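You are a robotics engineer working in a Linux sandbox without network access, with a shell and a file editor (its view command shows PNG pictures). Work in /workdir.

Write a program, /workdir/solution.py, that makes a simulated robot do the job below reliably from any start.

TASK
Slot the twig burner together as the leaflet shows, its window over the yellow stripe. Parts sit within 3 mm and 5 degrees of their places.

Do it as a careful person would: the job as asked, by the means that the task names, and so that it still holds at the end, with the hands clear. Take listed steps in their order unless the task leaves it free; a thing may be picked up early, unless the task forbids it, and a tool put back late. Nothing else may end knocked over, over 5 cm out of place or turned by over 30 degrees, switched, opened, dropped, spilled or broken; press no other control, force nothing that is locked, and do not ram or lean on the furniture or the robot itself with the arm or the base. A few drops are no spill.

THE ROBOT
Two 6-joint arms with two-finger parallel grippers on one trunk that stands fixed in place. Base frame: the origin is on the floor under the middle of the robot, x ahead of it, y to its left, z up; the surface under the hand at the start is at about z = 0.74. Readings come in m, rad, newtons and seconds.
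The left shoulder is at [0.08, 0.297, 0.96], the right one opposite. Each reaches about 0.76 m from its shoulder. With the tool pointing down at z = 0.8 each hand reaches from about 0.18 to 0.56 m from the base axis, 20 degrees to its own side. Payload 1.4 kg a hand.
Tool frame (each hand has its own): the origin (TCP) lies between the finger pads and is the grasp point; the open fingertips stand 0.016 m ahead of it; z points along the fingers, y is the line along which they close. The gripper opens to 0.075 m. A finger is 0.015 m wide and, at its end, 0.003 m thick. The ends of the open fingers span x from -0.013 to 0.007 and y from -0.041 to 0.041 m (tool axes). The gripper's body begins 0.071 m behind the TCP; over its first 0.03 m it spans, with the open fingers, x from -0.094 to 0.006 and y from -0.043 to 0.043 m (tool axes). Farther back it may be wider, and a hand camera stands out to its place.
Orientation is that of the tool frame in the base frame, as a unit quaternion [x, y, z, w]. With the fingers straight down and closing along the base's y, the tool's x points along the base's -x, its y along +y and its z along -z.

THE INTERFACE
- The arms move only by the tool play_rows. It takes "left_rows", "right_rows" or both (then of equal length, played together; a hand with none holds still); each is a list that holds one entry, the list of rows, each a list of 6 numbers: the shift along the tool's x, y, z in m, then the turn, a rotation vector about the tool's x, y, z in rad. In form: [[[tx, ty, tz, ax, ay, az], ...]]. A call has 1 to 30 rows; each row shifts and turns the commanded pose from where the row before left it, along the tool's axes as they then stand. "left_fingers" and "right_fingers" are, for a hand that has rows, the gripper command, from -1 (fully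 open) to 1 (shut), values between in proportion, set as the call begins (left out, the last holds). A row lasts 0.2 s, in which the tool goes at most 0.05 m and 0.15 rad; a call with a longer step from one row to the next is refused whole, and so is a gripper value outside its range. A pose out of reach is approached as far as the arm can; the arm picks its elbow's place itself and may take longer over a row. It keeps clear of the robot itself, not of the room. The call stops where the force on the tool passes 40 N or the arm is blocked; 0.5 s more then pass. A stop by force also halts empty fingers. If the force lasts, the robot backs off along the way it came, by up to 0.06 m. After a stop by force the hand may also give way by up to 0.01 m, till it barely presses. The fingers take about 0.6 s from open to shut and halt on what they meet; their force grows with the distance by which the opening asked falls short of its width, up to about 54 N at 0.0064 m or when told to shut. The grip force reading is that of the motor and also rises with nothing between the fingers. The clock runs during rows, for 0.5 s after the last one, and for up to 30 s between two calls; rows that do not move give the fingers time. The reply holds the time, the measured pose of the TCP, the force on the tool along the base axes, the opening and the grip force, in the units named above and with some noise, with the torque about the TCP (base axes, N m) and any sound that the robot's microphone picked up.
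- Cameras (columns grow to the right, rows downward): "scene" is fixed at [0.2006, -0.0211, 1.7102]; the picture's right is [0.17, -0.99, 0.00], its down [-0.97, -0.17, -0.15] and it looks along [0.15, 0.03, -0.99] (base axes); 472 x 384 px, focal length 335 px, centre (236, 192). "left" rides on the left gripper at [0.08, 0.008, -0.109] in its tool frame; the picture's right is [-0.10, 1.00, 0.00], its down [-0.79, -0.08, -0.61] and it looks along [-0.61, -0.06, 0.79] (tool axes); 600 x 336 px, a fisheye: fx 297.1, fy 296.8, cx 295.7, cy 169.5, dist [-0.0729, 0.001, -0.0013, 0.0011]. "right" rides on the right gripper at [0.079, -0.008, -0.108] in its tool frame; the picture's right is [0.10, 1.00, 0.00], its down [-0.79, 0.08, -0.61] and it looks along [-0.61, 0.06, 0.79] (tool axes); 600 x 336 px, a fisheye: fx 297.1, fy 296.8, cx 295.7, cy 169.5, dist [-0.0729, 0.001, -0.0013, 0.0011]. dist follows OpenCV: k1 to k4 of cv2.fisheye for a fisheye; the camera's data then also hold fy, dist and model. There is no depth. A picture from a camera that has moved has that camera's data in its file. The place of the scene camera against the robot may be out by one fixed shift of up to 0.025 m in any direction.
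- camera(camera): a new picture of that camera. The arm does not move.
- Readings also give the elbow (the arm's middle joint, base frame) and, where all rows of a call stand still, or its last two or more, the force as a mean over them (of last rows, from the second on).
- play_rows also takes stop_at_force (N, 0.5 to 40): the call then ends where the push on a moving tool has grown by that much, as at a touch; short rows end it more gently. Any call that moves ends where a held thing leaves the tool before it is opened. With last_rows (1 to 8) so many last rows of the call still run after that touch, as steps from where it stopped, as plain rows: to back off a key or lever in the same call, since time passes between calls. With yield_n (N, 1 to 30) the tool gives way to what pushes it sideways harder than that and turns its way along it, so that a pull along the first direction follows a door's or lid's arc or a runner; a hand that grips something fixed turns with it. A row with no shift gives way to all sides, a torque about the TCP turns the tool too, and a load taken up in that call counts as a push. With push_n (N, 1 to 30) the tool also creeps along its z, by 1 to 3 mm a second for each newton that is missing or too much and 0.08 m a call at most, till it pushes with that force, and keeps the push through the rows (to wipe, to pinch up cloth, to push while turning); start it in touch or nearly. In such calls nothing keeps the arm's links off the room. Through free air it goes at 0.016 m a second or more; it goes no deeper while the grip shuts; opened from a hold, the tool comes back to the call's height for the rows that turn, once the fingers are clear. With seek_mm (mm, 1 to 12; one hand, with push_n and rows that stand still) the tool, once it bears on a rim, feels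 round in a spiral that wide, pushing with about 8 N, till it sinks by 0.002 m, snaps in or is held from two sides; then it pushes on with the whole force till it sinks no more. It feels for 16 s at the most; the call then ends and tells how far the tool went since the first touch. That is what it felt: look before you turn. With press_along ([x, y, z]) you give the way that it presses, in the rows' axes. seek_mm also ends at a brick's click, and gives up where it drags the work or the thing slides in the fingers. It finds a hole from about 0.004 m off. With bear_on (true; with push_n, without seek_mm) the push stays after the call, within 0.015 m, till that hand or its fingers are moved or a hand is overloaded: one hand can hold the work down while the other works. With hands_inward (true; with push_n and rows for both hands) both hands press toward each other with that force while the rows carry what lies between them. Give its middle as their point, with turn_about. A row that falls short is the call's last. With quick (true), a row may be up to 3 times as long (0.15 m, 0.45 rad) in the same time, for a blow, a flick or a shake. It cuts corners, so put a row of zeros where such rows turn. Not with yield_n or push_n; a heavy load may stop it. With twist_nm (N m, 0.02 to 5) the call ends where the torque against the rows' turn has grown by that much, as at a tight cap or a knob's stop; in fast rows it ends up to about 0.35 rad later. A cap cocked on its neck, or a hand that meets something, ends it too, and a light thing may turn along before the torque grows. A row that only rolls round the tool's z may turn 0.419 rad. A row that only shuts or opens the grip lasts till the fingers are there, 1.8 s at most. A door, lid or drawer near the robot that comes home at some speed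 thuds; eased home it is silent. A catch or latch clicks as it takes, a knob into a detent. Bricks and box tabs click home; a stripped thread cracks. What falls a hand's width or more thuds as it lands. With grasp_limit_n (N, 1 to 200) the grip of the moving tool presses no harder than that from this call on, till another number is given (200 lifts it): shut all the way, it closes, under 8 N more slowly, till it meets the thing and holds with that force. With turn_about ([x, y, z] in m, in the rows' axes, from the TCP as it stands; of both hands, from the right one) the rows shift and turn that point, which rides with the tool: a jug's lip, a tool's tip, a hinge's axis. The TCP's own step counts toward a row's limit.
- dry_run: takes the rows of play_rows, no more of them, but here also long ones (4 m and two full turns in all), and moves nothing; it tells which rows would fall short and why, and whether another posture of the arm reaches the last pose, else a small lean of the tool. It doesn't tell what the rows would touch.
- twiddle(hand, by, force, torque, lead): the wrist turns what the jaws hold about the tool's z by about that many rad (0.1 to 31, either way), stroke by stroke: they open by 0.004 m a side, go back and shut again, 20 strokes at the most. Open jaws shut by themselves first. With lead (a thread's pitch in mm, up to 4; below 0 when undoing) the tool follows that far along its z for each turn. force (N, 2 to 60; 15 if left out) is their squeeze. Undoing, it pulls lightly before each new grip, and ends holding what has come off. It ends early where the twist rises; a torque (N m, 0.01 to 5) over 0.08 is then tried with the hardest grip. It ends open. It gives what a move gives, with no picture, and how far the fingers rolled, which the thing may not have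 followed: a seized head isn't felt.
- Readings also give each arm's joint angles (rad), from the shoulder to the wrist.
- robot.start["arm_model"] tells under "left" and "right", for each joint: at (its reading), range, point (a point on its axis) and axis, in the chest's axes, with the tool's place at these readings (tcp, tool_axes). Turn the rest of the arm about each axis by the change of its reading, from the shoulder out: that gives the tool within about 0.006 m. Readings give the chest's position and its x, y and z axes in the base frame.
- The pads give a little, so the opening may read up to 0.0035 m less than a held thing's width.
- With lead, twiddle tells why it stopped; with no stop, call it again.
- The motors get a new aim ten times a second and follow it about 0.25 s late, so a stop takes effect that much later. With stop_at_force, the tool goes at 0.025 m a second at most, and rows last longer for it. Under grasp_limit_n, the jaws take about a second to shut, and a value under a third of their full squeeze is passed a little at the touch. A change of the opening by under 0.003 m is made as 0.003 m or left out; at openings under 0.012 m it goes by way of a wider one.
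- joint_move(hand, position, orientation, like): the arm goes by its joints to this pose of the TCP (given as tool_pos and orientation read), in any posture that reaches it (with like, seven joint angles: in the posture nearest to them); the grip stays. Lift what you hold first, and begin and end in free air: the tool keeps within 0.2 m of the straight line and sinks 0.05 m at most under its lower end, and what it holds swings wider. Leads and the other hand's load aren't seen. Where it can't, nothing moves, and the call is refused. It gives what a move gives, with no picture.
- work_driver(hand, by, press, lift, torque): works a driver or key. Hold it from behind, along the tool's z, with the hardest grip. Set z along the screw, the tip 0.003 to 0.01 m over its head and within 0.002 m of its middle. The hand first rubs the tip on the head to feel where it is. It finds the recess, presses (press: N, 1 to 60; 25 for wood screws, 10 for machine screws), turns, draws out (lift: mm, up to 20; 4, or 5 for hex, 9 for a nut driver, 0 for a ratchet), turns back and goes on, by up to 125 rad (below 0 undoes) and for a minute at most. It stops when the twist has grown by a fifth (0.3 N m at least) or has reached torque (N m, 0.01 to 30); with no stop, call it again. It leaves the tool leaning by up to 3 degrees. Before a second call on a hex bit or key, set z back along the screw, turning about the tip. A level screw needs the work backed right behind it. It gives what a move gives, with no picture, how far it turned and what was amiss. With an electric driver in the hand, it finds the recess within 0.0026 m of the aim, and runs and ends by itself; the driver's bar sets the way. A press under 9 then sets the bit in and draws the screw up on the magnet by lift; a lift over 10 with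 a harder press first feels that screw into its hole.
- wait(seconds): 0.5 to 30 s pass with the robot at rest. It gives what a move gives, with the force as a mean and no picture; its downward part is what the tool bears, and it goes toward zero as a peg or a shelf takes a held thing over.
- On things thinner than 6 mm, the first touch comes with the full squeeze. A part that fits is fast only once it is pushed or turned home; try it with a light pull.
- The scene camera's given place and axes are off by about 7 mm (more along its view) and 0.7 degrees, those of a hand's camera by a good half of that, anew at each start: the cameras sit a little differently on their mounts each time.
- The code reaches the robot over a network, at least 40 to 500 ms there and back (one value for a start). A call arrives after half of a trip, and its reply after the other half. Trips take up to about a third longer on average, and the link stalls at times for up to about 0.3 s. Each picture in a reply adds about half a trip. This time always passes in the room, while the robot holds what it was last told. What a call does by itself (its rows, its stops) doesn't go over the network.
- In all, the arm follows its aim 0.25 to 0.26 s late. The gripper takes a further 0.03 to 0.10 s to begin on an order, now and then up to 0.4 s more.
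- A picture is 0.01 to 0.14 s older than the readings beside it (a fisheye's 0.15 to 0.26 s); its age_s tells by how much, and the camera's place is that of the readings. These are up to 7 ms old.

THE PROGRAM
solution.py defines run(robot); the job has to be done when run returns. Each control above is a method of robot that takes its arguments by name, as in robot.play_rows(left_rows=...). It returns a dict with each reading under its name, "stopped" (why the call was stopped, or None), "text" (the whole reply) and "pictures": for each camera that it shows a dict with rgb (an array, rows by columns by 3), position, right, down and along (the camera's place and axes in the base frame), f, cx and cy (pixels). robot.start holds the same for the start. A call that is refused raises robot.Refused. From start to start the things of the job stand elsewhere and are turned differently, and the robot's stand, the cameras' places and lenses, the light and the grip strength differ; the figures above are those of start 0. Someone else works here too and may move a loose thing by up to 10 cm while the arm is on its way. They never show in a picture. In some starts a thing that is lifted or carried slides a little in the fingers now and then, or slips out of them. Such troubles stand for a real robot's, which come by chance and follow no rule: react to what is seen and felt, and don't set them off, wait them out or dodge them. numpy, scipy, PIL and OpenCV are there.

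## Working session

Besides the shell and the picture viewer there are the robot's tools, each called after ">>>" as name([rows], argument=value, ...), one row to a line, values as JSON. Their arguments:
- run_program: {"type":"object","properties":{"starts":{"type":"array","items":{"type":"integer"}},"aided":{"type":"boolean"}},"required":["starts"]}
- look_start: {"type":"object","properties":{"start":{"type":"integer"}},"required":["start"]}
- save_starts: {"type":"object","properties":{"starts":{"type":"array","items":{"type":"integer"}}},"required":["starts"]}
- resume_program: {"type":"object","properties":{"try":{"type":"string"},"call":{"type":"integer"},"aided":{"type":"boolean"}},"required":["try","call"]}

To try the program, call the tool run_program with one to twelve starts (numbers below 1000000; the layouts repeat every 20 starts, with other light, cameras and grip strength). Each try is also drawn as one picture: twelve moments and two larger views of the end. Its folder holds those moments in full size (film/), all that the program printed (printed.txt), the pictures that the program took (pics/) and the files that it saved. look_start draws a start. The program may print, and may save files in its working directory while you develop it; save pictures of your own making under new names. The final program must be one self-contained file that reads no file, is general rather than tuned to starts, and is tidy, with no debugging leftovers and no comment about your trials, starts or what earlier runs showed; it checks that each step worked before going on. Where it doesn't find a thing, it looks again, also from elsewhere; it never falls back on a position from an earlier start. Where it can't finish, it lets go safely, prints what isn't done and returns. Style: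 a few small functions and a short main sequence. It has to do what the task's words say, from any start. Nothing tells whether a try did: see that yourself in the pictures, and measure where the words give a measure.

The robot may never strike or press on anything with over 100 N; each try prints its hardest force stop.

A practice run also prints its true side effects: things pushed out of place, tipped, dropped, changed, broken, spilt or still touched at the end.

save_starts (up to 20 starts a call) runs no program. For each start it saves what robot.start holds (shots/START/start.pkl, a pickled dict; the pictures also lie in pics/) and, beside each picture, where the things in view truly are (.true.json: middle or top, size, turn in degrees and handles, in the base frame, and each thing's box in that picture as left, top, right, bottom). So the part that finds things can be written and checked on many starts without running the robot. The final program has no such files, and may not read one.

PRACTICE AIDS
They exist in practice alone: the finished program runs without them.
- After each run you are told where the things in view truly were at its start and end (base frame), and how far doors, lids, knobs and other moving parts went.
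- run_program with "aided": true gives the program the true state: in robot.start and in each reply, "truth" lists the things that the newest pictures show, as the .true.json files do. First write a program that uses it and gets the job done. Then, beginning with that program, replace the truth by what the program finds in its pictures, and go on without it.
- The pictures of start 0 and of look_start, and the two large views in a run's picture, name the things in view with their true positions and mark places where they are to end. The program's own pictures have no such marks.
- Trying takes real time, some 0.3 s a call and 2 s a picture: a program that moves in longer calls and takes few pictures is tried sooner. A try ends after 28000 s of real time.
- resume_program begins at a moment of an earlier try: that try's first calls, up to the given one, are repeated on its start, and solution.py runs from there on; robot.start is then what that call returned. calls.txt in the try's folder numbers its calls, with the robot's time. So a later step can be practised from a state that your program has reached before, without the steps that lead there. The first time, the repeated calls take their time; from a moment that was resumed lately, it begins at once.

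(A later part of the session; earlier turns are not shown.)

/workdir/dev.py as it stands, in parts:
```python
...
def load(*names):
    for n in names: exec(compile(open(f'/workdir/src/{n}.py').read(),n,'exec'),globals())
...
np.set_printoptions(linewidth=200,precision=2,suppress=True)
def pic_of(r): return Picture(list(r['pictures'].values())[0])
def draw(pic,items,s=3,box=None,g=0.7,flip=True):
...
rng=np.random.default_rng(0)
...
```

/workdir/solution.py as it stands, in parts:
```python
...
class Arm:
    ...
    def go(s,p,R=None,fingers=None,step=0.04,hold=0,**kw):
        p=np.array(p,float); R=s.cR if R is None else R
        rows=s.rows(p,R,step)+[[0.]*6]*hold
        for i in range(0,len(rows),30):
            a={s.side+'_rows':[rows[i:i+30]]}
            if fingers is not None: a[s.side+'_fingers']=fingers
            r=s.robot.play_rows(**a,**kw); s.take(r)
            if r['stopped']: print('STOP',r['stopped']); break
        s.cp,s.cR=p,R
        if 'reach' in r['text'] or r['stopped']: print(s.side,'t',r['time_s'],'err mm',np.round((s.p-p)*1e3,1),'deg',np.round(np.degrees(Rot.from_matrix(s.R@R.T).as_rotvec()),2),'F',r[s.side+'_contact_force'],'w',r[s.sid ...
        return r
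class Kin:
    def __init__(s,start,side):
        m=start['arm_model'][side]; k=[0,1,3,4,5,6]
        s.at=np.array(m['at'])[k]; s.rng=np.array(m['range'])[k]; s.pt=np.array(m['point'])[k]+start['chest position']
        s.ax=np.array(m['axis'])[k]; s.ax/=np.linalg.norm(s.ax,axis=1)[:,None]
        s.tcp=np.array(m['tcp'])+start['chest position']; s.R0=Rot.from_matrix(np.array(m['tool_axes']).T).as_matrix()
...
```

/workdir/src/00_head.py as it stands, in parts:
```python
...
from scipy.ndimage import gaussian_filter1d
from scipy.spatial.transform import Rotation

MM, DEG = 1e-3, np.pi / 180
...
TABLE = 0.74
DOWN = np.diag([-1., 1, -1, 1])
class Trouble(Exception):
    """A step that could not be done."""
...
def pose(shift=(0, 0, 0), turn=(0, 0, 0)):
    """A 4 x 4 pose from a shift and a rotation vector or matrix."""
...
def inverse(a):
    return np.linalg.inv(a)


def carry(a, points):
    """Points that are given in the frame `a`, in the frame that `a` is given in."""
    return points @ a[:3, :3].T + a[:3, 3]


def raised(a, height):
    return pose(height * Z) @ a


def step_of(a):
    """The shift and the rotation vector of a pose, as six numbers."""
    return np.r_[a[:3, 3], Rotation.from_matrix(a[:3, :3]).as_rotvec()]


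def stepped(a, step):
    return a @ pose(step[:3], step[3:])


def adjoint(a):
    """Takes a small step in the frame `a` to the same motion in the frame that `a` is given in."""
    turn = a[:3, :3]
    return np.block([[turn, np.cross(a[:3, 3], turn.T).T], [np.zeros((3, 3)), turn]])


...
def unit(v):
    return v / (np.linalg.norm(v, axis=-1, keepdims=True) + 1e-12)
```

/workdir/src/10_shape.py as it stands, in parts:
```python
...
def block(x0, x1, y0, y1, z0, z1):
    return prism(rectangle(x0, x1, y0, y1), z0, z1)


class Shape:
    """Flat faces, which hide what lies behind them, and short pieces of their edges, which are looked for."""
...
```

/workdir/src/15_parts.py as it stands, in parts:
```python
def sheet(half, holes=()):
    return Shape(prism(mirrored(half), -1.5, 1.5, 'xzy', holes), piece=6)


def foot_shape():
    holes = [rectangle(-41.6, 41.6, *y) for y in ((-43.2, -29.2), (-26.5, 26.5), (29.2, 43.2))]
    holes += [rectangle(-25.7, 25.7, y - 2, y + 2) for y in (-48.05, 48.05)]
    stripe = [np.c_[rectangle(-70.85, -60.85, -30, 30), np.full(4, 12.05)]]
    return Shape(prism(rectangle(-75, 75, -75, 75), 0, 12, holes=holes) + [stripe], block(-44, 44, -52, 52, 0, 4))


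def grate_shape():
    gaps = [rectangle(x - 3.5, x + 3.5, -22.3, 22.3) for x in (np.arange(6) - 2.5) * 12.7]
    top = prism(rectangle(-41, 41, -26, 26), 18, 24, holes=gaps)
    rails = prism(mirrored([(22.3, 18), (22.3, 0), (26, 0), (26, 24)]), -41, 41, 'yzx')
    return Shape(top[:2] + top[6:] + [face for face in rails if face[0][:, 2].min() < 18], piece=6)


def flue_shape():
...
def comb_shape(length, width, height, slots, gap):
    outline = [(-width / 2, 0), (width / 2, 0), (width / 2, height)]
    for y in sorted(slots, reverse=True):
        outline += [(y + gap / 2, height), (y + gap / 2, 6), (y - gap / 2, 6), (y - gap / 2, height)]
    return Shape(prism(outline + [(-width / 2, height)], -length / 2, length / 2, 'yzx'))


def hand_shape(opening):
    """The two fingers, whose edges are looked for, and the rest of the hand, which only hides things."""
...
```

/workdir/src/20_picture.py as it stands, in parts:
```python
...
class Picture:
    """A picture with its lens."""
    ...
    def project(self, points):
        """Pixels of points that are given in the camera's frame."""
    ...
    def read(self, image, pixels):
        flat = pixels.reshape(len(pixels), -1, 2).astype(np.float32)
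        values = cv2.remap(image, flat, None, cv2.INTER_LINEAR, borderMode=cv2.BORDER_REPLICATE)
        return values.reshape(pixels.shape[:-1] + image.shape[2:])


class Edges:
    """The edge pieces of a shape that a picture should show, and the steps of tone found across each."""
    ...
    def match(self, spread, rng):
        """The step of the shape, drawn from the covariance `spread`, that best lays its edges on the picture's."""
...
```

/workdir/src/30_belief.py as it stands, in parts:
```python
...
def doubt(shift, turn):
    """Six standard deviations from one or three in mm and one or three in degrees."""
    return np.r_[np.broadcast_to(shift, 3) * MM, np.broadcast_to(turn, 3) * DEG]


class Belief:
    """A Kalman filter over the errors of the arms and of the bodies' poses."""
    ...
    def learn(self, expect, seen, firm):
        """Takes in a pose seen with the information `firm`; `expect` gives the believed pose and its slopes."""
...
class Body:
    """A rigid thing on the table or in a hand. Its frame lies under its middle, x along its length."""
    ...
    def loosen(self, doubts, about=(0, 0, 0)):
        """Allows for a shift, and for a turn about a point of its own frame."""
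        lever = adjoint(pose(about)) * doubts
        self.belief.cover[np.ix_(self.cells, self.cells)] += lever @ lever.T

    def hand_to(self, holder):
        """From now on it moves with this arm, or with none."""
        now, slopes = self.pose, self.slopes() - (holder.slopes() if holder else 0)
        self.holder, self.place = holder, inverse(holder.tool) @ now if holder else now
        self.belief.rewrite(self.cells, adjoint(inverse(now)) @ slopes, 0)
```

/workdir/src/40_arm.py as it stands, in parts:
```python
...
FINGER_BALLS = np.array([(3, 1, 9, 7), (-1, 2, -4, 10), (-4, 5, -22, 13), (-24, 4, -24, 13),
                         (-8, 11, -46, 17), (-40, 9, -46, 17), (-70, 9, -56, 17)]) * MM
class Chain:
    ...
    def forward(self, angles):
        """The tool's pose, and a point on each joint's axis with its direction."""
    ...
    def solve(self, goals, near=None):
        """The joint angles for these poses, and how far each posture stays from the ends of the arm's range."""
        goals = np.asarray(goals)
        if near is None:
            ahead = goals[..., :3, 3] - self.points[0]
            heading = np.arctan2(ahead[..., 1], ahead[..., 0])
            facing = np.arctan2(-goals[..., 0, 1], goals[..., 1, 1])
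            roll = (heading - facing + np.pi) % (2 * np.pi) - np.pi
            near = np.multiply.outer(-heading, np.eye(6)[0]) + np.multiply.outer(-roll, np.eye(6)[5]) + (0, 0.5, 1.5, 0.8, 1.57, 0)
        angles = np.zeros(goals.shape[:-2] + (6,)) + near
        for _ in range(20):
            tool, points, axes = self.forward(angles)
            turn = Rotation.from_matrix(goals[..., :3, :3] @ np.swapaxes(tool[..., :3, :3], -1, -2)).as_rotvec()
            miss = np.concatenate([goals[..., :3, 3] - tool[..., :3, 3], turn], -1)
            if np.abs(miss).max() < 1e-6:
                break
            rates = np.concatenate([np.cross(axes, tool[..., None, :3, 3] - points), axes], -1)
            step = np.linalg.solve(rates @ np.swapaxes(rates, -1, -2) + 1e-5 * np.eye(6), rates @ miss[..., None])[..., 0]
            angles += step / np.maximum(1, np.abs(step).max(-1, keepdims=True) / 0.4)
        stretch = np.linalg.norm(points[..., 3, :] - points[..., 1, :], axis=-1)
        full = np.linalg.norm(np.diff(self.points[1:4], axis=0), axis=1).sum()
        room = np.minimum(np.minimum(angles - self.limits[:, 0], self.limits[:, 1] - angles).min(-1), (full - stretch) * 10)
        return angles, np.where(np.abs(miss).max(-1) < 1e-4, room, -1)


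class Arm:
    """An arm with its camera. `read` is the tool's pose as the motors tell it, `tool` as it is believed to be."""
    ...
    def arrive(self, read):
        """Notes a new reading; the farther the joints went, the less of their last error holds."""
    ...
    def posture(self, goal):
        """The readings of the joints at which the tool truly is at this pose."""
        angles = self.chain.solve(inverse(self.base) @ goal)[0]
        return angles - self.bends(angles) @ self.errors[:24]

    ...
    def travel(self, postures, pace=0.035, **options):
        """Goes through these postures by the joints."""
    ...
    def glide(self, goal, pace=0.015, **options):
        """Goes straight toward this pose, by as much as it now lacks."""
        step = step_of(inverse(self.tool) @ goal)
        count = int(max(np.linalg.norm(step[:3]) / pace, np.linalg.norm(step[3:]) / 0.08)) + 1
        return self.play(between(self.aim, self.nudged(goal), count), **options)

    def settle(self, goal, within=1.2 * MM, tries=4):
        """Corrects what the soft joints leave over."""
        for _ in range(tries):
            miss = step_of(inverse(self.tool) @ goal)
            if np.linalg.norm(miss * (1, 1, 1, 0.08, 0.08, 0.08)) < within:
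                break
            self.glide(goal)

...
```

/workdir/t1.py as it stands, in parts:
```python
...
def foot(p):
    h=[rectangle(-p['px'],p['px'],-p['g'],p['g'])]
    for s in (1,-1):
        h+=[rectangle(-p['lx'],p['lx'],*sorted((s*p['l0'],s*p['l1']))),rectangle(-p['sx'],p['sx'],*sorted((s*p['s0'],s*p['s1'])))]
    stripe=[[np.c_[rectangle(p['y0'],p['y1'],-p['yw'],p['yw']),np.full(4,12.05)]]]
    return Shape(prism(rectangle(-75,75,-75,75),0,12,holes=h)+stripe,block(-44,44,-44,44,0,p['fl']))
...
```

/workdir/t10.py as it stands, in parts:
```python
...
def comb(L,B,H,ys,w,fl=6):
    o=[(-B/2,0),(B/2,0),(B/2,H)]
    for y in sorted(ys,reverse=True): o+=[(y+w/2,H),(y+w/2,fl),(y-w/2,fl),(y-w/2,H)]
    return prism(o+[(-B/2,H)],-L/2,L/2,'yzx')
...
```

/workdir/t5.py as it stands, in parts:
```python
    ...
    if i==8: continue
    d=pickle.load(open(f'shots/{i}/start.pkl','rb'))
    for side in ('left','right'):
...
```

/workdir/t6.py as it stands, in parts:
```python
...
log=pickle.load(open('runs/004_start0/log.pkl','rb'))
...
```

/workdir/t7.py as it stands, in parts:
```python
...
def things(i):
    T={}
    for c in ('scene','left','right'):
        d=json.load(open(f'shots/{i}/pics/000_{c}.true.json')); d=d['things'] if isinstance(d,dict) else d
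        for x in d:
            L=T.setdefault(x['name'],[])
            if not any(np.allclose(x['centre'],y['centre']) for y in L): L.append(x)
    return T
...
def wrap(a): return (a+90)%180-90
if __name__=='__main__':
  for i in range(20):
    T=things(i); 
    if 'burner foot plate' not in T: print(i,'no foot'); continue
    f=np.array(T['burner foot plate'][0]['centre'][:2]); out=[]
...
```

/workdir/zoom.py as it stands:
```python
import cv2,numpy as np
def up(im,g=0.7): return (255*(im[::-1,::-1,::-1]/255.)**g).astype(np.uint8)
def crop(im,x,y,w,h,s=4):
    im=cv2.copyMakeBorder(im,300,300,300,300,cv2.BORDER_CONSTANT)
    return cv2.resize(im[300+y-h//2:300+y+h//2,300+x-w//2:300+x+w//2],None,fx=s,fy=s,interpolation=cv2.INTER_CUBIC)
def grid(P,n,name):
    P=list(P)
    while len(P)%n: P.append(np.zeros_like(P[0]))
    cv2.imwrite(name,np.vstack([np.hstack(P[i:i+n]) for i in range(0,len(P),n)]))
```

```bash
cd /workdir && python3 - <<'EOF'
s=open('src/40_arm.py').read()
old=s[s.index("            near = np.multiply.outer(-heading"):s.index("        angles = np.zeros(goals.shape")]
s=s.replace(old,"            near = np.stack([heading, roll], -1) @ np.eye(6)[[0, 5]] * self.axes[0, 2] + (0, 0.5, 1.5, 0.8, 1.57, 0)\n")
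open('src/40_arm.py','w').write(s)
s=open('src/00_head.py').read()
s=s.replace("from scipy.spatial.transform","from scipy.sparse.csgraph import dijkstra\nfrom scipy.spatial.transform")
s=s.replace('''def step_of(a):''','''def pointing(point, yaw, pitch):
    """A tool pose with the fingers down, pitched forward and then turned about the vertical (degrees)."""
    return pose(point, yaw * DEG * Z) @ pose(turn=-pitch * DEG * Y) @ DOWN


def step_of(a):''')
open('src/00_head.py','w').write(s)
EOF
cat > src/35_part.py <<'EOF'


class Part(Body):
    """A part of the burner. Lengths are given in mm."""

    def __init__(self, belief, name, shape, seat, entry, hold, span, weight, yaws=(0, 180)):
        """`seat` is x, y, z and yaw on the foot plate, `entry` the way from first contact down to it,
        `hold` how far the fingertips reach below its top and `span` its width between them."""
        super().__init__(belief, name, shape)
        self.seat = pose(np.array(seat[:3]) * MM, seat[3] * DEG * Z)
        self.entry, self.hold, self.span, self.weight, self.yaws = entry * MM, hold * MM, span * MM, weight, yaws
        self.height = 2 * shape.half[2]
        self.comb, self.done = None, False

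    def grip(self, yaw, pitch):
        """The tool's pose in the part's frame."""
        tips = 7.3 * MM * np.sin(pitch * DEG) + 14 * MM * np.cos(pitch * DEG)
        level = self.height - self.hold + tips
        return pose(turn=yaw * DEG * Z) @ pointing((-4 * MM * np.sin(pitch * DEG), 0, level), 0, pitch)

    def balls(self):
        radius = np.clip(self.shape.half.min() * 1.3, 10 * MM, 14 * MM)
        inner = np.maximum(self.shape.half - radius * 0.6, 0)
        spots = np.stack(np.meshgrid(*[np.linspace(-h, h, int(h / 0.013) + 1 + (h > 0)) for h in inner]), -1).reshape(-1, 3)
        return np.c_[spots + self.shape.middle, np.full(len(spots), radius)]


def make_parts(belief):
    """The parts in the leaflet's order."""
    def make(*args, **more):
        return Part(belief, *args, **more)

    liner, side = Shape(block(-41, 41, -6.5, 6.5, 0, 114)), sheet(SIDE_PLATE)
    return [make('fire grate', grate_shape(), (0, 0, 4, 0), 8, 13, 52, 2),
            make('left liner', liner, (0, 36.2, 4, 0), 8, 24, 13, 2),
            make('right liner', liner, (0, -36.2, 4, 0), 8, 24, 13, 2),
            make('right side plate', side, (0, -48, 4.5, 0), 7.5, 12, 3, 3),
            make('left side plate', side, (0, 48, 4.5, 0), 7.5, 12, 3, 3),
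            make('plain plate', sheet(END_PLATE), (48, 0, 12, 90), 110, 20, 3, 3),
            make('window plate', sheet(END_PLATE, [WINDOW]), (-48, 0, 12, 90), 110, 20, 3, 3),
            make('flue top', flue_shape(), (0, 0, 122, 0), 7, 12, 55.4, 3, yaws=(0, 180, 90, 270)),
            make('lower pot bar', sheet(LOWER_BAR), (0, 0, 129, 0), 13, 14, 3, 0.7),
            make('upper pot bar', sheet(UPPER_BAR), (0, 0, 129, 90), 33, 14, 3, 0.7)]


def make_combs(belief, parts):
    """The combs, each with the y of the slot in which a part stands."""
    combs = []
    for name, size, gap, slots in (('liner comb', (90, 100, 24), 14.5, {1: 26, 2: -26}),
                                   ('plate comb', (130, 135, 32), 4.5, {3: 54, 4: 18, 5: -18, 6: -54}),
                                   ('bar comb', (70, 75, 18), 4.5, {8: 20, 9: -20})):
        combs.append(Body(belief, name, comb_shape(*size, slots.values(), gap)))
        for index, y in slots.items():
            parts[index].comb, parts[index].slot = combs[-1], pose((0, y * MM, 6 * MM))
    return combs
EOF
cat > src/50_bench.py <<'EOF'


# ---------------------------------------------------------------- looking

SIGHT_FLOOR = np.diag(doubt(0.08, 0.04) ** 2)


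class Bench:
    """The robot and the things before it."""

    def __init__(self, robot):
        self.robot, self.belief, self.rng = robot, Belief(), np.random.default_rng(1)
        self.arms = [Arm(robot, self.belief, side) for side in ('left', 'right')]
        self.foot = Body(self.belief, 'foot plate', foot_shape())
        self.parts = make_parts(self.belief)
        self.combs = make_combs(self.belief, self.parts)
        self.lenses = {arm: Picture(robot.start['pictures'][arm.side]) for arm in self.arms}

    @property
    def bodies(self):
        return [body for body in [self.foot] + self.combs + self.parts if body.place is not None]

    def other(self, arm):
        return self.arms[1 - self.arms.index(arm)]

    def covers(self, camera, but=None):
        """The shapes that may hide something, with their poses in the camera's frame."""
        back = inverse(camera)
        return ([(body.shape, back @ body.pose) for body in self.bodies if body is not but]
                + [(arm.shape, back @ arm.tool) for arm in self.arms if arm is not but])

    def snap(self, arm):
        picture = Picture(self.robot.camera(camera=arm.side)['pictures'][arm.side])
        arm.arrive(picture.given @ inverse(arm.mount))
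        return picture

    def sight(self, picture, arm, body):
        """Matches a body, or the arm's own fingers, to a picture and learns from it.
        Tells whether it was there, or None if too little of it can be seen."""
        def expect():
            camera, slopes = arm.camera()
            place = arm.tool if body is arm else body.pose
            return inverse(camera) @ place, adjoint(inverse(place)) @ (body.slopes() - slopes)

        place, slopes = expect()
        spread = self.belief.spread(slopes) + 4 * SIGHT_FLOOR
        covers = self.covers(arm.camera()[0], body)
        for turn in range(4):
            edges = Edges(picture, body.shape, place, covers + [(body.shape, place)])
            if len(edges.index) < 12:
                return None
            edges.match(spread, self.rng)
            place = stepped(place, edges.step)
            spread = inverse(edges.firm / 60 + inverse(spread))
            if np.abs(edges.slope @ edges.step).max() < 1.5:
                break
        self.last = edges
        if edges.quality < 0.5:
            return False
        self.belief.learn(expect, place, np.linalg.solve(np.eye(6) + edges.firm @ SIGHT_FLOOR, edges.firm))
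        return True

    def look(self, arm, *bodies):
        """Takes a picture and sights the foot plate and these bodies; tells for each whether it was there."""
        picture = self.snap(arm)
        return {body: self.sight(picture, arm, body) for body in dict.fromkeys((self.foot,) + bodies)}

    def blur(self, arm, tool, bodies, focus):
        """How unsure the bodies' poses round a point would stay after a picture from this pose of the tool."""
        camera = tool @ inverse(arm.tool) @ arm.camera()[0]
        covers = self.covers(camera, arm) + [(arm.shape, inverse(camera) @ tool)]
        total = 0
        for body in bodies:
            slope = Edges(self.lenses[arm], body.shape, inverse(camera) @ body.pose, covers).slope
            lever = adjoint(pose(-carry(inverse(body.pose), focus)))
            left = lever @ inverse(slope.T @ slope / 2 + np.diag(doubt(3, 3) ** -2)) @ lever.T
            total += np.diag(left) @ (1, 1, 0.5, 0.002, 0.002, 0.003)
        return np.sqrt(total)
EOF
cat > src/60_plan.py <<'EOF'


# ---------------------------------------------------------------- planning

ROOM = [((0.5, 0, TABLE - 0.5), (1, 1, 0.5)),          # the table
        ((-0.1, 0, 0.88), (0.245, 0.45, 0.03)),        # the deck that carries the arms
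        ((0, 0, 1), (0.07, 0.07, 1))]                  # the mast


def clearance(bench, arm, balls, skip=(), keep_out=()):
    """How far each set of balls stays from the room, the standing bodies and the other arm."""
    boxes = [(pose(middle), half) for middle, half in ROOM] + bench.fixtures
    boxes += [(body.pose @ pose(body.shape.middle), body.shape.half) for body in bench.bodies
              if body.holder is not arm and body not in skip]
    gap = np.full(balls.shape[:-1], 1.)
    for place, half in boxes:
        out = np.abs(carry(inverse(place), balls[..., :3])) - half
        gap = np.minimum(gap, np.linalg.norm(np.maximum(out, 0), axis=-1) + np.minimum(out.max(-1), 0))
    other = bench.other(arm)
    for ball in np.vstack([other.balls(other.angles, other.opening), *keep_out]):
        gap = np.minimum(gap, np.linalg.norm(balls[..., :3] - ball[:3], axis=-1) - ball[3])
    return (gap - balls[..., 3]).min(-1)


def load_of(arm):
    if arm.held:
        balls = arm.held.balls()
        return np.c_[carry(arm.held.place, balls[:, :3]), balls[:, 3]]


def waypoints(bench, arm, ends):
    """Postures above and behind the ends of a way and between them, with the hand tilted as at the ends."""
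    tools = arm.chain.forward(ends)[0]
    middles = [pose((tools[0, :3, 3] + tools[1, :3, 3]) / 2, tool[:3, :3]) for tool in tools]
    vias = []
    for tool in list(tools) + middles:
        back = unit((arm.chain.points[0] - tool[:3, 3]) * (1, 1, 0))
        vias += [pose(up * Z + away * back) @ tool for up in (0.025, 0.05, 0.09, 0.13, 0.18) for away in (0, 0.05, 0.11)]
    for _ in range(40):
        point = bench.rng.uniform((0.22, -0.35, 0.9), (0.5, 0.35, 1.06))
        vias.append(pose(point, tools[bench.rng.integers(2), :3, :3]))
    angles, room = arm.chain.solve(vias)
    return angles[room > 0.08]


def route(bench, arm, goal, opening):
    """The postures of a short free way to this posture, or None."""
    def gaps(angles):
        return clearance(bench, arm, arm.balls(angles, opening, load_of(arm)))

    ends = np.array([arm.angles, goal])
    spots, tight = arm.chain.forward(ends)[0][:, :3, 3], gaps(ends)
    for margin in (0.022, 0.012):
        vias = waypoints(bench, arm, ends)
        nodes = np.vstack([ends, vias[gaps(vias) > margin]])
        length = np.linalg.norm((nodes[:, None] - nodes) * (4, 4, 3, 2, 1.5, 1), axis=2) + 0.3
        free = set()
        while True:
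            before = dijkstra(length, indices=0, return_predecessors=True)[1]
            if before[1] < 0:
                break
            way = [1]
            while way[0]:
                way.insert(0, before[way[0]])
            for a, b in set(zip(way, way[1:])) - free:
                angles = np.linspace(nodes[a], nodes[b], int(length[a, b] * 8) + 3)
                gone = np.linalg.norm(arm.chain.forward(angles)[0][:, None, :3, 3] - spots, axis=2)
                if np.any(gaps(angles) < np.minimum(margin, (tight - 0.002 + 0.15 * gone).min(1))):
                    length[a, b] = length[b, a] = 0
                    break
                free.add((a, b))
            else:
                return nodes[way[1:]]


def go(bench, arm, goal, opening=None):
    """Takes the tool to this pose through free air."""
    way = route(bench, arm, arm.posture(goal), max(arm.opening, opening or 0))
    if way is None:
        raise Trouble(f'no free way for the {arm.side} hand')
    if not arm.travel(way, pace=0.025 if arm.held else 0.04, rest=2, opening=opening):
        raise Trouble(f'the {arm.side} arm was stopped on its way')


def park(bench, arm):
    side = np.sign(arm.chain.points[0, 1])
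    goal = pointing((0.29, 0.41 * side, 1), 15 * side, 10)
    if np.linalg.norm(arm.tool[:3, 3] - goal[:3, 3]) > 0.04:
        go(bench, arm, goal)


def watch(bench, arm, bodies, focus, keep_out=()):
    """Takes the arm's camera to where it sees these bodies best round a point."""
    tools = []
    for yaw in range(-165, 181, 15):
        for pitch in range(0, 61, 12):
            for distance, tilt in ((0.16, 18), (0.2, 12), (0.2, 24), (0.25, 18), (0.25, 30), (0.32, 24)):
                spot = arm.mount[:3, 3] + distance * np.array([-np.sin(tilt * DEG), 0, np.cos(tilt * DEG)])
                tools.append(pointing(focus, yaw, pitch) @ pose(-spot))
    tools = np.array(tools)
    angles, room = arm.chain.solve(tools)
    tools, angles = tools[room > 0.12], angles[room > 0.12]
    free = clearance(bench, arm, arm.balls(angles, 0.075), keep_out=keep_out) > 0.02
    tools = bench.rng.permutation(tools[free])[:70]
    for tool in sorted(tools, key=lambda tool: bench.blur(arm, tool, bodies, focus))[:8]:
        if route(bench, arm, arm.posture(tool), 0.075) is not None:
            return go(bench, arm, tool, 0.075)
    raise Trouble(f'no place from which the {arm.side} camera can watch')


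def grips(bench, part, seat):
    """The ways to take a part and set it on this seat, the best first: arm, tool in the part's frame, seat."""
    found = []
    options = [(yaw, flip, pitch) for yaw in part.yaws for flip in (0, 180) for pitch in range(0, 56, 5)]
    holds = np.array([part.grip(yaw, pitch) for yaw, _, pitch in options])
    seats = np.array([seat @ pose(turn=flip * DEG * Z) for _, flip, _ in options])
    lift = part.comb.shape.half[2] * 2 + 0.005 if part.comb else 0.03
    tools = np.stack([part.pose @ holds, raised(part.pose @ holds, lift), seats @ holds,
                      raised(seats @ holds, part.entry + 0.012)], 1)
    for arm in bench.arms:
        angles, room = arm.chain.solve(tools.reshape(-1, 4, 4))
        body = np.delete(arm.balls(angles, 0.04), np.arange(9, 9 + 2 * len(FINGER_BALLS)), 1)
        gap = clearance(bench, arm, body, [part]).reshape(-1, 4).min(1)
        room = room.reshape(-1, 4).min(1)
        for (yaw, _, pitch), hold, place, r, g in zip(options, holds, seats, room, gap):
            if r > 0.04 and g > 0.004:
                cost = abs(pitch - 15) / 30 + 6 * max(0.25 - r, 0) + 60 * max(0.02 - g, 0) + 0.5 * (yaw % 180 > 0)
                found.append((cost, arm, hold, place, (yaw, pitch, round(r, 2), round(g, 3))))
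    return [way[1:] for way in sorted(found, key=lambda way: way[0])]
EOF
cat > t12.py <<'EOF'
from dev import *
from t7 import things
def fake(i):
    class R: start=pickle.load(open(f'shots/{i}/start.pkl','rb'))
    b=Bench(R); T=things(i)
    def W(x,dy): return pose((*x['centre'][:2],x['foot_top_z'][0]),(x['yaw']+dy)*DEG*Z)
    d=doubt(1,1)
    b.foot.put(W(T['burner foot plate'][0],90),d)
    for c in b.combs: c.put(W(T[c.name][0],90),d)
    for p in b.parts:
        if p.comb: p.put(p.slot,d,p.comb)
        else: p.put(W(T[p.name][0],90),d)
    L=T['leaflet'][0]; b.fixtures=[(W(L,90)@pose((0.03,0,.13)),(.065,.21,.135))]
    for a in b.arms:
        s=np.sign(a.chain.points[0,1]); a.angles=a.posture(pointing((0.29,0.41*s,1),15*s,10)); a.arrive(a.chain.forward(a.angles)[0])
    return b
if __name__=='__main__':
  for i in range(20):
    try: b=fake(i)
    except KeyError as e: print(i,'missing',e); continue
    out=[];t=time.time()
    for p in b.parts:
        g=grips(b,p,b.foot.pose@p.seat)
        out.append(f'{g[0][0].side[0]}{g[0][3][1]}({g[0][3][2]:.2f},{g[0][3][3]*1e3:.0f})' if g else 'NONE')
        p.put(p.seat,doubt(1,1),b.foot)
    print(i,*out,round(time.time()-t,1))
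EOF
python3 t12.py
```

```text
[[-2.583 -1.536  0.035 -1.536  0.035 -2.059]
 [ 3.019  2.059  3.054  1.536  3.107  2.059]]
[[ 0.308  0.05   0.035]
 [ 0.288  0.047 -0.006]
 [ 0.205  0.034 -0.256]
 [-0.044 -0.    -0.24 ]
 [-0.083 -0.005 -0.166]
 [-0.044 -0.    -0.131]]
[[ 0.001  0.005  1.   ]
 [-0.137  0.991 -0.005]
 [-0.137  0.991 -0.005]
 [-0.137  0.991 -0.005]
 [-0.991 -0.137 -0.   ]
 [-0.     0.    -1.   ]]
[0.137 0.319 1.554 1.267 1.566 0.138]
0 l15(1.03,21) r25(0.32,46) r15(0.54,52) l15(0.61,60) l15(0.68,70) l20(0.24,50) l15(0.34,50) r15(0.23,74) NONE NONE 1.1
1 l30(0.25,22) l25(0.32,46) r15(0.24,52) l15(0.68,60) l15(0.67,70) l20(0.24,50) l15(0.34,47) l15(0.32,67) l0(0.30,6) l0(0.25,17) 0.9
2 missing 'leaflet'
3 missing 'leaflet'
4 r15(0.83,48) r15(0.45,48) r15(0.66,52) l15(0.51,60) l15(0.65,70) l25(0.29,46) l15(0.32,44) r15(0.45,47) l15(0.47,22) l15(0.36,24) 1.0
5 l15(0.75,52) l35(0.27,40) r15(0.29,52) l15(0.53,60) l15(0.58,70) l35(0.30,25) l15(0.27,49) l15(0.57,28) l15(0.48,58) l15(0.29,28) 1.0
6 missing 'liner comb'
7 missing 'burner foot plate'
8 missing 'leaflet'
9 r15(0.57,19) r20(0.28,47) r15(0.57,52) l15(0.31,60) l15(0.50,70) l35(0.25,31) l15(0.23,49) r15(0.25,74) l10(0.24,22) l15(0.22,8) 0.9
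10 missing 'liner comb'
11 missing 'burner foot plate'
12 missing 'leaflet'
13 missing 'liner comb'
14 l35(0.27,23) r15(0.30,48) r15(0.51,52) l15(0.51,60) l15(0.68,70) l25(0.29,46) l15(0.32,52) r15(0.45,74) l5(0.26,9) r15(0.07,21) 1.1
15 r25(0.07,18) r15(0.45,48) r15(0.61,52) l15(0.50,60) l15(0.55,68) l25(0.29,46) l15(0.32,54) r15(0.45,74) l5(0.26,23) l10(0.27,25) 1.0
16 missing 'leaflet'
17 r15(0.52,64) r20(0.24,47) r15(0.36,52) l15(0.31,60) l15(0.59,70) l35(0.25,24) l15(0.22,52) r15(0.26,53) l15(0.38,54) l15(0.22,46) 1.1
18 missing 'leaflet'
19 missing 'leaflet'
```

```bash
cd /workdir && sed -i 's/^k=K\[.left.\]; print.*$//' t7.py && cat > t13.py <<'EOF'
from t6 import *
st,L6=pickle.load(open('runs/006_start8/log.pkl','rb'))
oth=[r for r in L6 if r['tag']=='other']
def wire(pic,boxes):
    im=cv2.resize((255*(pic.rgb[:,:,::-1]/255.)**.5).astype(np.uint8),None,fx=1.5,fy=1.5)
    for col,(x0,x1,y0,y1,z0,z1) in boxes:
        for a,b in (((x1,y0,z1),(x1,y1,z1)),((x1,y0,z0),(x1,y1,z0)),((x1,y1,z0),(x1,y1,z1)),((x1,y0,z0),(x1,y0,z1))):
            P=carry(inverse(pic.given),np.linspace(a,b,80)); uv=pic.project(P)*1.5
            for u in uv[P[:,2]>0]: cv2.circle(im,tuple(int(v) for v in u),1,col,-1)
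    return im[::-1,::-1] if 'dist' in pic.data else im
B=[((0,255,0),(0,.16,-.42,.42,.86,.90))]
out=[wire(pic_of(r),B) for r in (oth[0],oth[3],log[8],log[19])]
grid(out,2,'view/a.png')
EOF
python3 t13.py
```

```text
(no output)
```

View /workdir/view/a.png

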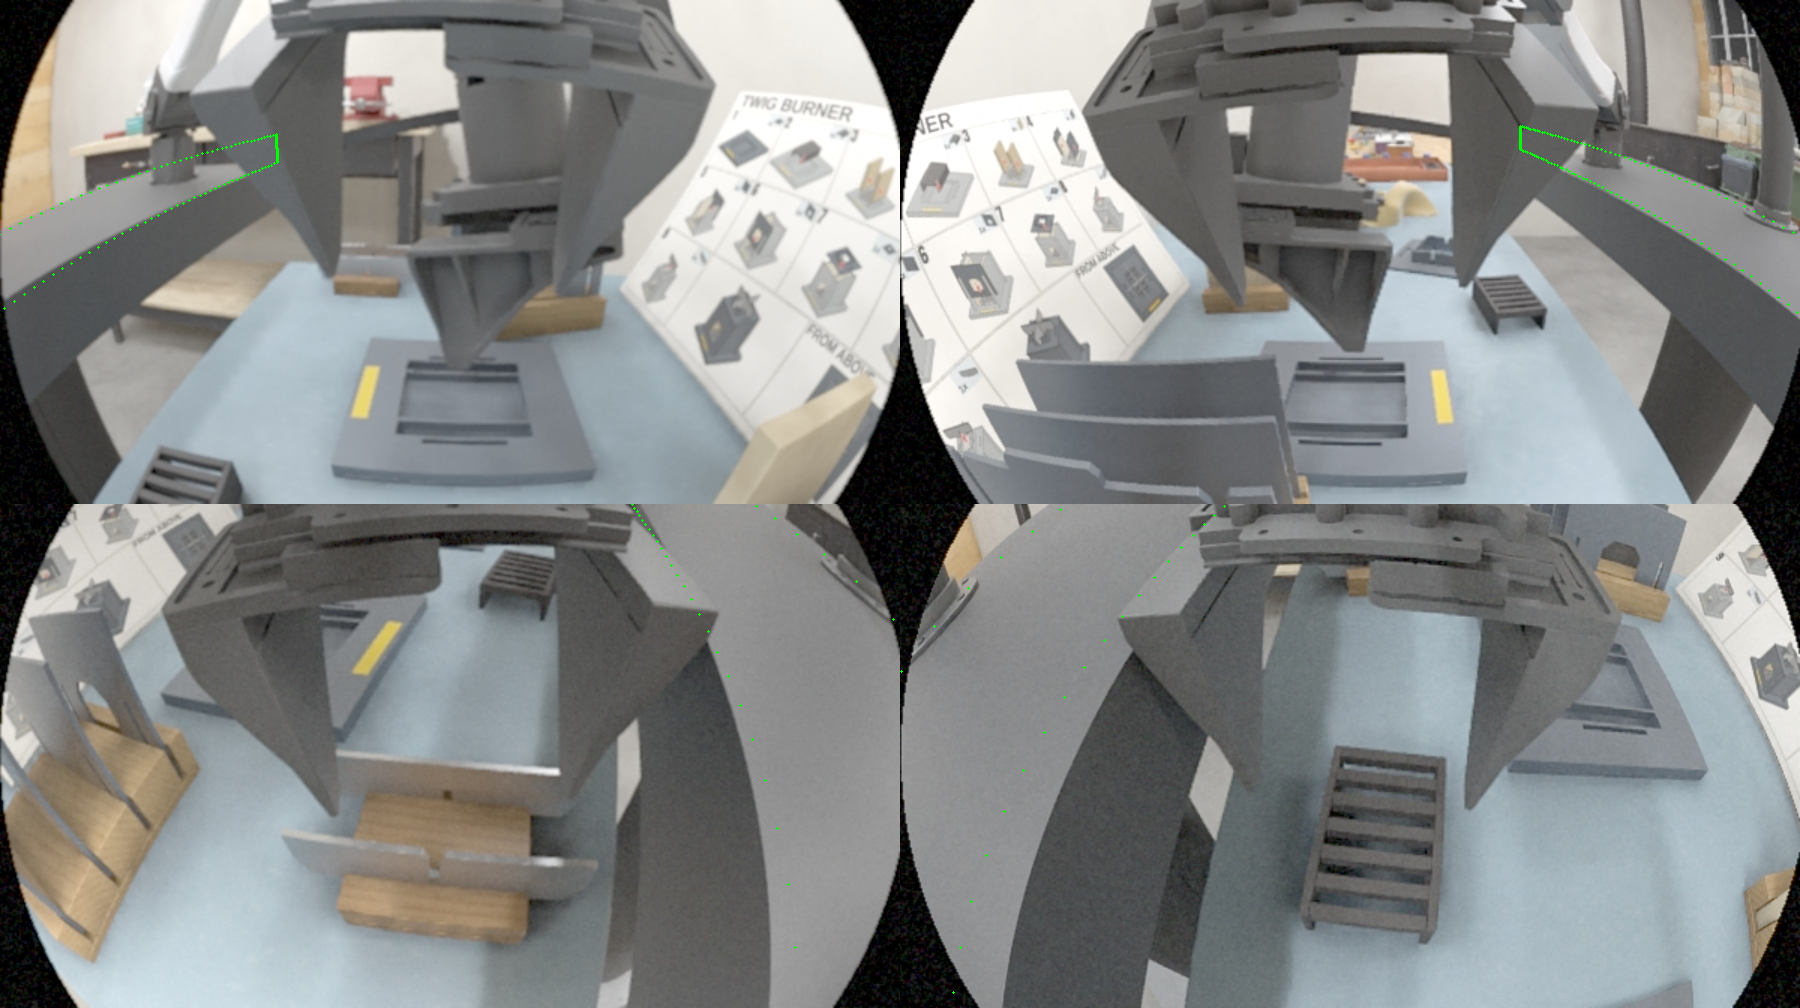

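```bash
cd /workdir && sed -i 's/((-0.1, 0, 0.88), (0.245, 0.45, 0.03)),        #/((-0.1, 0, 0.826), (0.262, 0.45, 0.028)),      #/' src/60_plan.py && sed -i 's/for pitch in range(0, 56, 5)\]/for pitch in range(-10, 56, 5)]/' src/60_plan.py && python3 t12.py | grep -v missing
cat > src/70_job.py <<'EOF'


# ---------------------------------------------------------------- the job

def survey(bench):
    for arm in bench.arms:
        bench.sight(bench.lenses[arm], arm, arm)
        park(bench, arm)
    for arm in bench.arms:
        side = np.sign(arm.chain.points[0, 1])
        for point, yaw, pitch in (((0.36, 0.2, 0.99), 0, 0), ((0.36, 0.12, 0.99), -40, 10)):
            go(bench, arm, pointing(np.multiply(point, (1, side, 1)), yaw * side, pitch))
            bench.look(arm, arm, *bench.combs, *bench.parts)
        park(bench, arm)


def pick(bench, part):
    ways = grips(bench, part, bench.foot.pose @ part.seat)
    if not ways:
        raise Trouble(f'no grip for the {part.name}')
    arm, hold, seat, info = ways[0]
    print(part.name, arm.side, info)
    park(bench, bench.other(arm))
    around = (part.comb, part) if part.comb else (part,)
    watch(bench, arm, [part], carry(part.pose, part.height * Z))
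    bench.look(arm, *around)
    opening = min(part.span + (0.02 if part.comb else 0.024), 0.075)
    go(bench, arm, raised(part.pose @ hold, part.hold + 0.03), opening)
    bench.look(arm, *around)
    arm.glide(raised(part.pose @ hold, part.hold + 0.006))
    arm.settle(raised(part.pose @ hold, part.hold + 0.006))
    arm.glide(part.pose @ hold)
    arm.settle(part.pose @ hold)
    bench.look(arm, *around)
    arm.settle(part.pose @ hold)
    arm.grip(0)
    note('gripped', arm, part)
    part.hand_to(arm)
    arm.held = part
    part.seat = inverse(bench.foot.pose) @ seat
    part.loosen(doubt(1.5, 1.5), part.height * Z)
    arm.glide(raised(arm.tool, 0.04), rest=2)
    bench.look(arm, part)
    note('lifted', arm, part)
    return arm


def fit(bench, arm, part):
    def goal(height):
        return raised(bench.foot.pose @ part.seat, height) @ inverse(part.place)

    other = bench.other(arm)
    go(bench, arm, goal(part.entry + 0.025))
    bench.look(arm, part)
    below = [arm.balls(arm.posture(goal(height)), 0.03, load_of(arm)) for height in (0, part.entry / 2, part.entry + 0.05)]
    watch(bench, other, [part, bench.foot], carry(bench.foot.pose @ part.seat, part.entry * Z), below)
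    done = [body for body in bench.parts if body.done]
    bench.look(other, part, *done)
    checkpoint(bench, 'fit ' + part.name)
    for attempt in range(4):
        arm.glide(goal(part.entry + 0.004))
        arm.settle(goal(part.entry + 0.003))
        bench.look(arm, part)
        bench.look(other, part)
        arm.settle(goal(part.entry + 0.003), 0.5 * MM, 8)
        note('hover', arm, part)
        arm.glide(goal(-0.003), pace=0.003, rest=2)
        part.loosen(doubt(0.5, 0.5), part.height * Z)
        bench.look(arm, part)
        bench.look(other, part)
        note('down', arm, part)
        if (inverse(bench.foot.pose @ part.seat) @ part.pose)[2, 3] < min(part.entry - 0.003, 0.01):
            break
    else:
        raise Trouble(f'the {part.name} does not go in')
    arm.grip(min(part.span + 0.012, 0.075))
    arm.held = None
    part.hand_to(None)
    part.loosen(doubt((1, 1, 2), 1.5))
    arm.glide(raised(arm.tool, 0.045))
    bench.look(other, part)
    bench.look(arm, part)
    note('left', arm, part)
    part.done = True
    park(bench, other)


def run(robot):
    bench = Bench(robot)
    find(bench)
    survey(bench)
    for part in bench.parts:
        checkpoint(bench, 'pick ' + part.name)
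        fit(bench, pick(bench, part), part)
EOF
cat > devtail.py <<'EOF'


# ================================================================ development only
import pickle, time, traceback, base64, zlib
np.set_printoptions(precision=1, suppress=True, linewidth=220)
DEV = dict(calls=0, pics=0, looks=[], marks=[], bench=None, log=open('log.txt', 'w'), truth={})
def say(*a): print(*a, file=DEV['log'], flush=True)
def snapshot(b):
    def keep(o): return {k: (v.copy() if isinstance(v, np.ndarray) else v) for k, v in vars(o).items() if isinstance(v, (np.ndarray, float, int, bool, str)) or v is None}
    A = [dict(keep(a), chain=keep(a.chain), reply={k: v for k, v in a.reply.items() if k not in ('pictures', 'truth', 'arm_model')}, held=a.held and a.held.name) for a in b.arms]
    B = [dict(keep(o), holder=o.holder and o.holder.side) for o in [b.foot] + b.combs + b.parts]
    return dict(arms=A, bodies=B, cover=b.belief.cover.copy(), fixtures=list(b.fixtures), extra=keep(b))
def restore(b, s):
    bodies = [b.foot] + b.combs + b.parts
    for a, d in zip(b.arms, s['arms']):
        d = dict(d); vars(a.chain).update(d.pop('chain')); held = d.pop('held')
        vars(a).update({k: (v.copy() if isinstance(v, np.ndarray) else v) for k, v in d.items()}); a.held = next((o for o in bodies if o.name == held), None); a.shape = hand_shape(a.opening / MM)
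    for o, d in zip(bodies, s['bodies']):
        vars(o).update({k: v for k, v in d.items() if k in ('place', 'done') or k in KEEP}); o.holder = next((a for a in b.arms if a.side == d['holder']), None)
        if 'seat' in d and d['seat'][:2, 0] @ o.seat[:2, 0] < 0: o.seat = o.seat @ pose(turn=np.pi * Z)
    b.belief.cover = s['cover'].copy(); b.fixtures = s['fixtures']; vars(b).update(s['extra'])
KEEP = ('fitted',)
def checkpoint(b, name):
    DEV['marks'].append((name, DEV['calls'], snapshot(b))); say('== mark', name, 'call', DEV['calls'])
def note(tag, arm, part):
    b = DEV['bench']; e = step_of(inverse(b.foot.pose @ part.seat) @ part.pose)
    sd = np.sqrt(np.diag(b.belief.spread(adjoint(inverse(part.pose)) @ (part.slopes() - b.foot.slopes()))))
    g = step_of(pose(part.height * Z) @ inverse(pose(part.height * Z))) if not part.holder else None
    say('  >', tag, 'off', e[:3] / MM, e[3:] / DEG, 'sd', sd[:3] / MM, sd[3:] / DEG, 'F', np.array(arm.reply.get(arm.side + '_mean force', arm.reply[arm.side + '_contact_force'])), 'w', arm.opening, 'lag', (arm.read - arm.aim)[:3, 3] / MM,
        'tcp in part', (inverse(part.pose) @ arm.tool)[:3, 3] / MM, 'call', DEV['calls'])
class Spy:
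    def __init__(s, robot): s.robot = robot; s.start = robot.start; s.Refused = robot.Refused
    def __getattr__(s, name):
        def call(**kw):
            r = getattr(s.robot, name)(**kw); DEV['calls'] += 1
            for x in r.get('truth') or []: DEV['truth'].setdefault(x['name'], {})[DEV['calls']] = DEV['truth'].get(x['name'], {}).get(DEV['calls'], []) + [x]
            if name == 'camera': DEV['pics'] += 1
            odd = [l for l in r['text'].split('\n') if not l.startswith(('left', 'right', 'time_s', 'chest', 'truth'))]
            if name != 'camera' and (r['stopped'] or any(odd)): say('  !', DEV['calls'], name, r['stopped'], ' '.join(odd)[:400])
            return r
        return call
_snap, _sight = Bench.snap, Bench.sight
def snap(b, arm):
    p = _snap(b, arm); DEV['looks'].append(dict(call=DEV['calls'], side=arm.side, state=snapshot(b), data=p.data, seen=[]))
    say(''); print('look', len(DEV['looks']) - 1, arm.side[0], end=' ', file=DEV['log'])
    return p
def sight(b, picture, arm, body, *a, **k):
    b.last = None; before = inverse(arm.camera()[0]) @ (arm.tool if body is arm else body.pose)
    r = _sight(b, picture, arm, body, *a, **k); e = b.last
    d = step_of(inverse(before) @ inverse(arm.camera()[0]) @ (arm.tool if body is arm else body.pose))
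    name = getattr(body, 'name', 'fingers')
    if e is not None:
        print(f"| {name} {'ok' if r else 'NO'} n{len(e.index)} q{e.quality:.2f} d{np.linalg.norm(d[:3]) / MM:.1f}/{np.linalg.norm(d[3:]) / DEG:.1f}", end=' ', file=DEV['log'])
        if DEV['looks']: DEV['looks'][-1]['seen'].append((name, r, e.pixel + e.across * (e.slope @ e.step)[:, None], e.along, e.share.sum(1)))
    return r
Bench.snap, Bench.sight = snap, sight
_say = say
def say(*a): _say('\n' + a[0], *a[1:]) if a[0] and DEV.get('open') else _say(*a); DEV['open'] = not a[0]
_init = Bench.__init__
def init(b, robot):
    if RESUME:
        s = pickle.loads(zlib.decompress(base64.b64decode(RESUME))); robot.start = s['start']; DEV['calls'] = s['call']
    _init(b, robot); DEV['bench'] = b
    if RESUME: restore(b, s['state'])
Bench.__init__ = init
def aided_find(b):
    for arm in b.arms: park(b, arm)
    T = {}
    for x in b.robot.start['truth'] + b.robot.camera(camera='scene')['truth']: T[x['name']] = x
    def W(x): return pose(np.r_[np.array(x['centre'][:2]) + b.rng.normal(size=2) * .004, TABLE], (x['yaw'] + 90 + b.rng.normal() * 2) * DEG * Z)
    for o in [b.foot] + b.combs + [p for p in b.parts if not p.comb]: o.put(W(T['burner foot plate' if o is b.foot else o.name]), doubt((6, 6, .2), (.1, .1, 3)))
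    for p in b.parts:
        if p.comb: p.put(p.slot, doubt((1.5, .4, .3), (.7, .2, .3)), p.comb)
    b.fixtures = [(W(T['leaflet']) @ pose((0.03, 0, .13)), (.065, .21, .135))]
if 'find' not in globals(): find = aided_find; Bench.fixtures = []
_run = run
def run(robot):
    spy = Spy(robot); t = time.process_time()
    try: (RESUME_RUN if RESUME else _run)(spy)
    except Exception: say(traceback.format_exc()); print(traceback.format_exc()[-600:])
    start = {k: v for k, v in spy.start.items() if k != 'truth'}
    pickle.dump(dict(start=start, looks=DEV['looks'], marks=DEV['marks'], truth=DEV['truth']), open('dev.pkl', 'wb'))
    print('calls', DEV['calls'], 'pics', DEV['pics'], 'cpu', round(time.process_time() - t))
EOF
cat > build.py <<'EOF'
"""build.py [final] | [resume TRY MARK script]"""
import sys,glob,pickle,base64,zlib,numpy as np
src=''.join(open(f).read() for f in sorted(glob.glob('/workdir/src/[0-8]*.py')))
if sys.argv[1:2]!=['final']:
    extra='RESUME = None\n'
    if sys.argv[1:2]==['resume']:
        d=pickle.load(open(glob.glob(f'/workdir/runs/{sys.argv[2]}*/dev.pkl')[0],'rb'))
        name,call,state=[m for m in d['marks'] if m[0]==sys.argv[3]][-1]
        for p in d['start']['pictures'].values(): p['rgb']=np.zeros_like(p['rgb'])
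        extra='RESUME = %r\nMARK = %r\n'%(base64.b64encode(zlib.compress(pickle.dumps(dict(start=d['start'],state=state,call=call)))).decode(),name)+open(sys.argv[4]).read()
        print('call',call)
    elif sys.argv[1:2]==['with']: extra+=open(sys.argv[2]).read()
    src+='\n'+extra+open('/workdir/devtail.py').read()
open('/workdir/solution.py','w').write(src); compile(src,'s','exec')
EOF
cat > show.py <<'EOF'
"""show.py TRY looks... : overlays"""
import sys,glob,pickle,cv2,numpy as np
from zoom import grid
d=pickle.load(open(glob.glob(f'/workdir/runs/{sys.argv[1]}*/dev.pkl')[0],'rb')); out=[]
opt=dict(a.split('=') for a in sys.argv[2:] if '=' in a); s=float(opt.get('s',1.5)); raw='raw' in opt
for i in [int(a) for a in sys.argv[2:] if '=' not in a]:
    L=d['looks'][i]; im=(255*(L['data']['rgb'][:,:,::-1]/255.)**float(opt.get('g',.7))).astype(np.uint8); im=cv2.resize(im,None,fx=s,fy=s,interpolation=cv2.INTER_CUBIC); c=None
    for name,r,px,al,sh in L['seen']:
        if opt.get('at','?') in name: c=px.mean(0)
        for p,a,w in zip(px,al,sh):
            if not raw: cv2.line(im,tuple(int(v) for v in ((p-.4*a+.5)*s-.5)*16),tuple(int(v) for v in ((p+.4*a+.5)*s-.5)*16),((0,255,0) if r else (0,255,255)) if w>.4 else (0,0,255),1,cv2.LINE_AA,4)
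    if 'at' in opt:
        c=(300,168) if c is None else c; w,h=int(opt.get('w',800)),int(opt.get('h',640)); im=cv2.copyMakeBorder(im,h,h,w,w,0); x,y=int(c[0]*s+w/2),int(c[1]*s+h/2); im=im[y:y+h,x:x+w]
    im=np.ascontiguousarray(im[::-1,::-1]) if 'dist' in L['data'] else im; cv2.putText(im,str(i),(5,22),0,.7,(255,0,255),2); out.append(im)
grid(out,int(opt.get('n',2)),'/workdir/view/a.png')
EOF
python3 build.py
```

```text
0 r15(0.54,6) r25(0.32,46) r15(0.54,52) l15(0.61,60) l15(0.68,70) l20(0.24,50) l15(0.34,50) r15(0.23,74) l0(0.24,15) NONE 1.1
1 l-5(0.57,18) l25(0.32,46) r15(0.24,52) l15(0.68,60) l15(0.67,70) l20(0.24,50) l15(0.34,47) l15(0.32,51) l0(0.30,17) l0(0.25,21) 0.9
4 r15(0.83,48) r15(0.45,48) r15(0.66,52) l15(0.51,60) l15(0.65,70) l25(0.29,46) l15(0.32,44) r15(0.45,32) l10(0.37,20) l10(0.27,21) 1.0
5 l15(0.75,36) l35(0.27,40) r15(0.29,52) l15(0.53,60) l15(0.58,70) l35(0.30,25) l15(0.27,49) l15(0.57,28) l15(0.48,58) l15(0.29,28) 1.0
9 r15(0.57,19) r20(0.28,47) r15(0.57,52) l15(0.31,60) l15(0.50,70) l35(0.25,31) l15(0.23,49) r15(0.25,74) l10(0.24,13) r15(0.05,38) 1.0
14 l40(0.21,21) r15(0.30,48) r15(0.51,52) l15(0.51,60) l15(0.68,70) l25(0.29,46) l15(0.32,52) r15(0.45,74) l5(0.26,11) r20(0.05,22) 1.1
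15 l-10(0.38,12) r15(0.45,48) r15(0.61,52) l15(0.50,60) l15(0.55,68) l25(0.29,46) l15(0.32,54) r15(0.45,74) l5(0.26,19) l10(0.27,15) 1.1
17 r15(0.52,59) r20(0.24,47) r15(0.36,52) l15(0.31,60) l15(0.59,70) l35(0.25,24) l15(0.22,52) r15(0.26,53) l15(0.38,38) l15(0.22,36) 1.1
```

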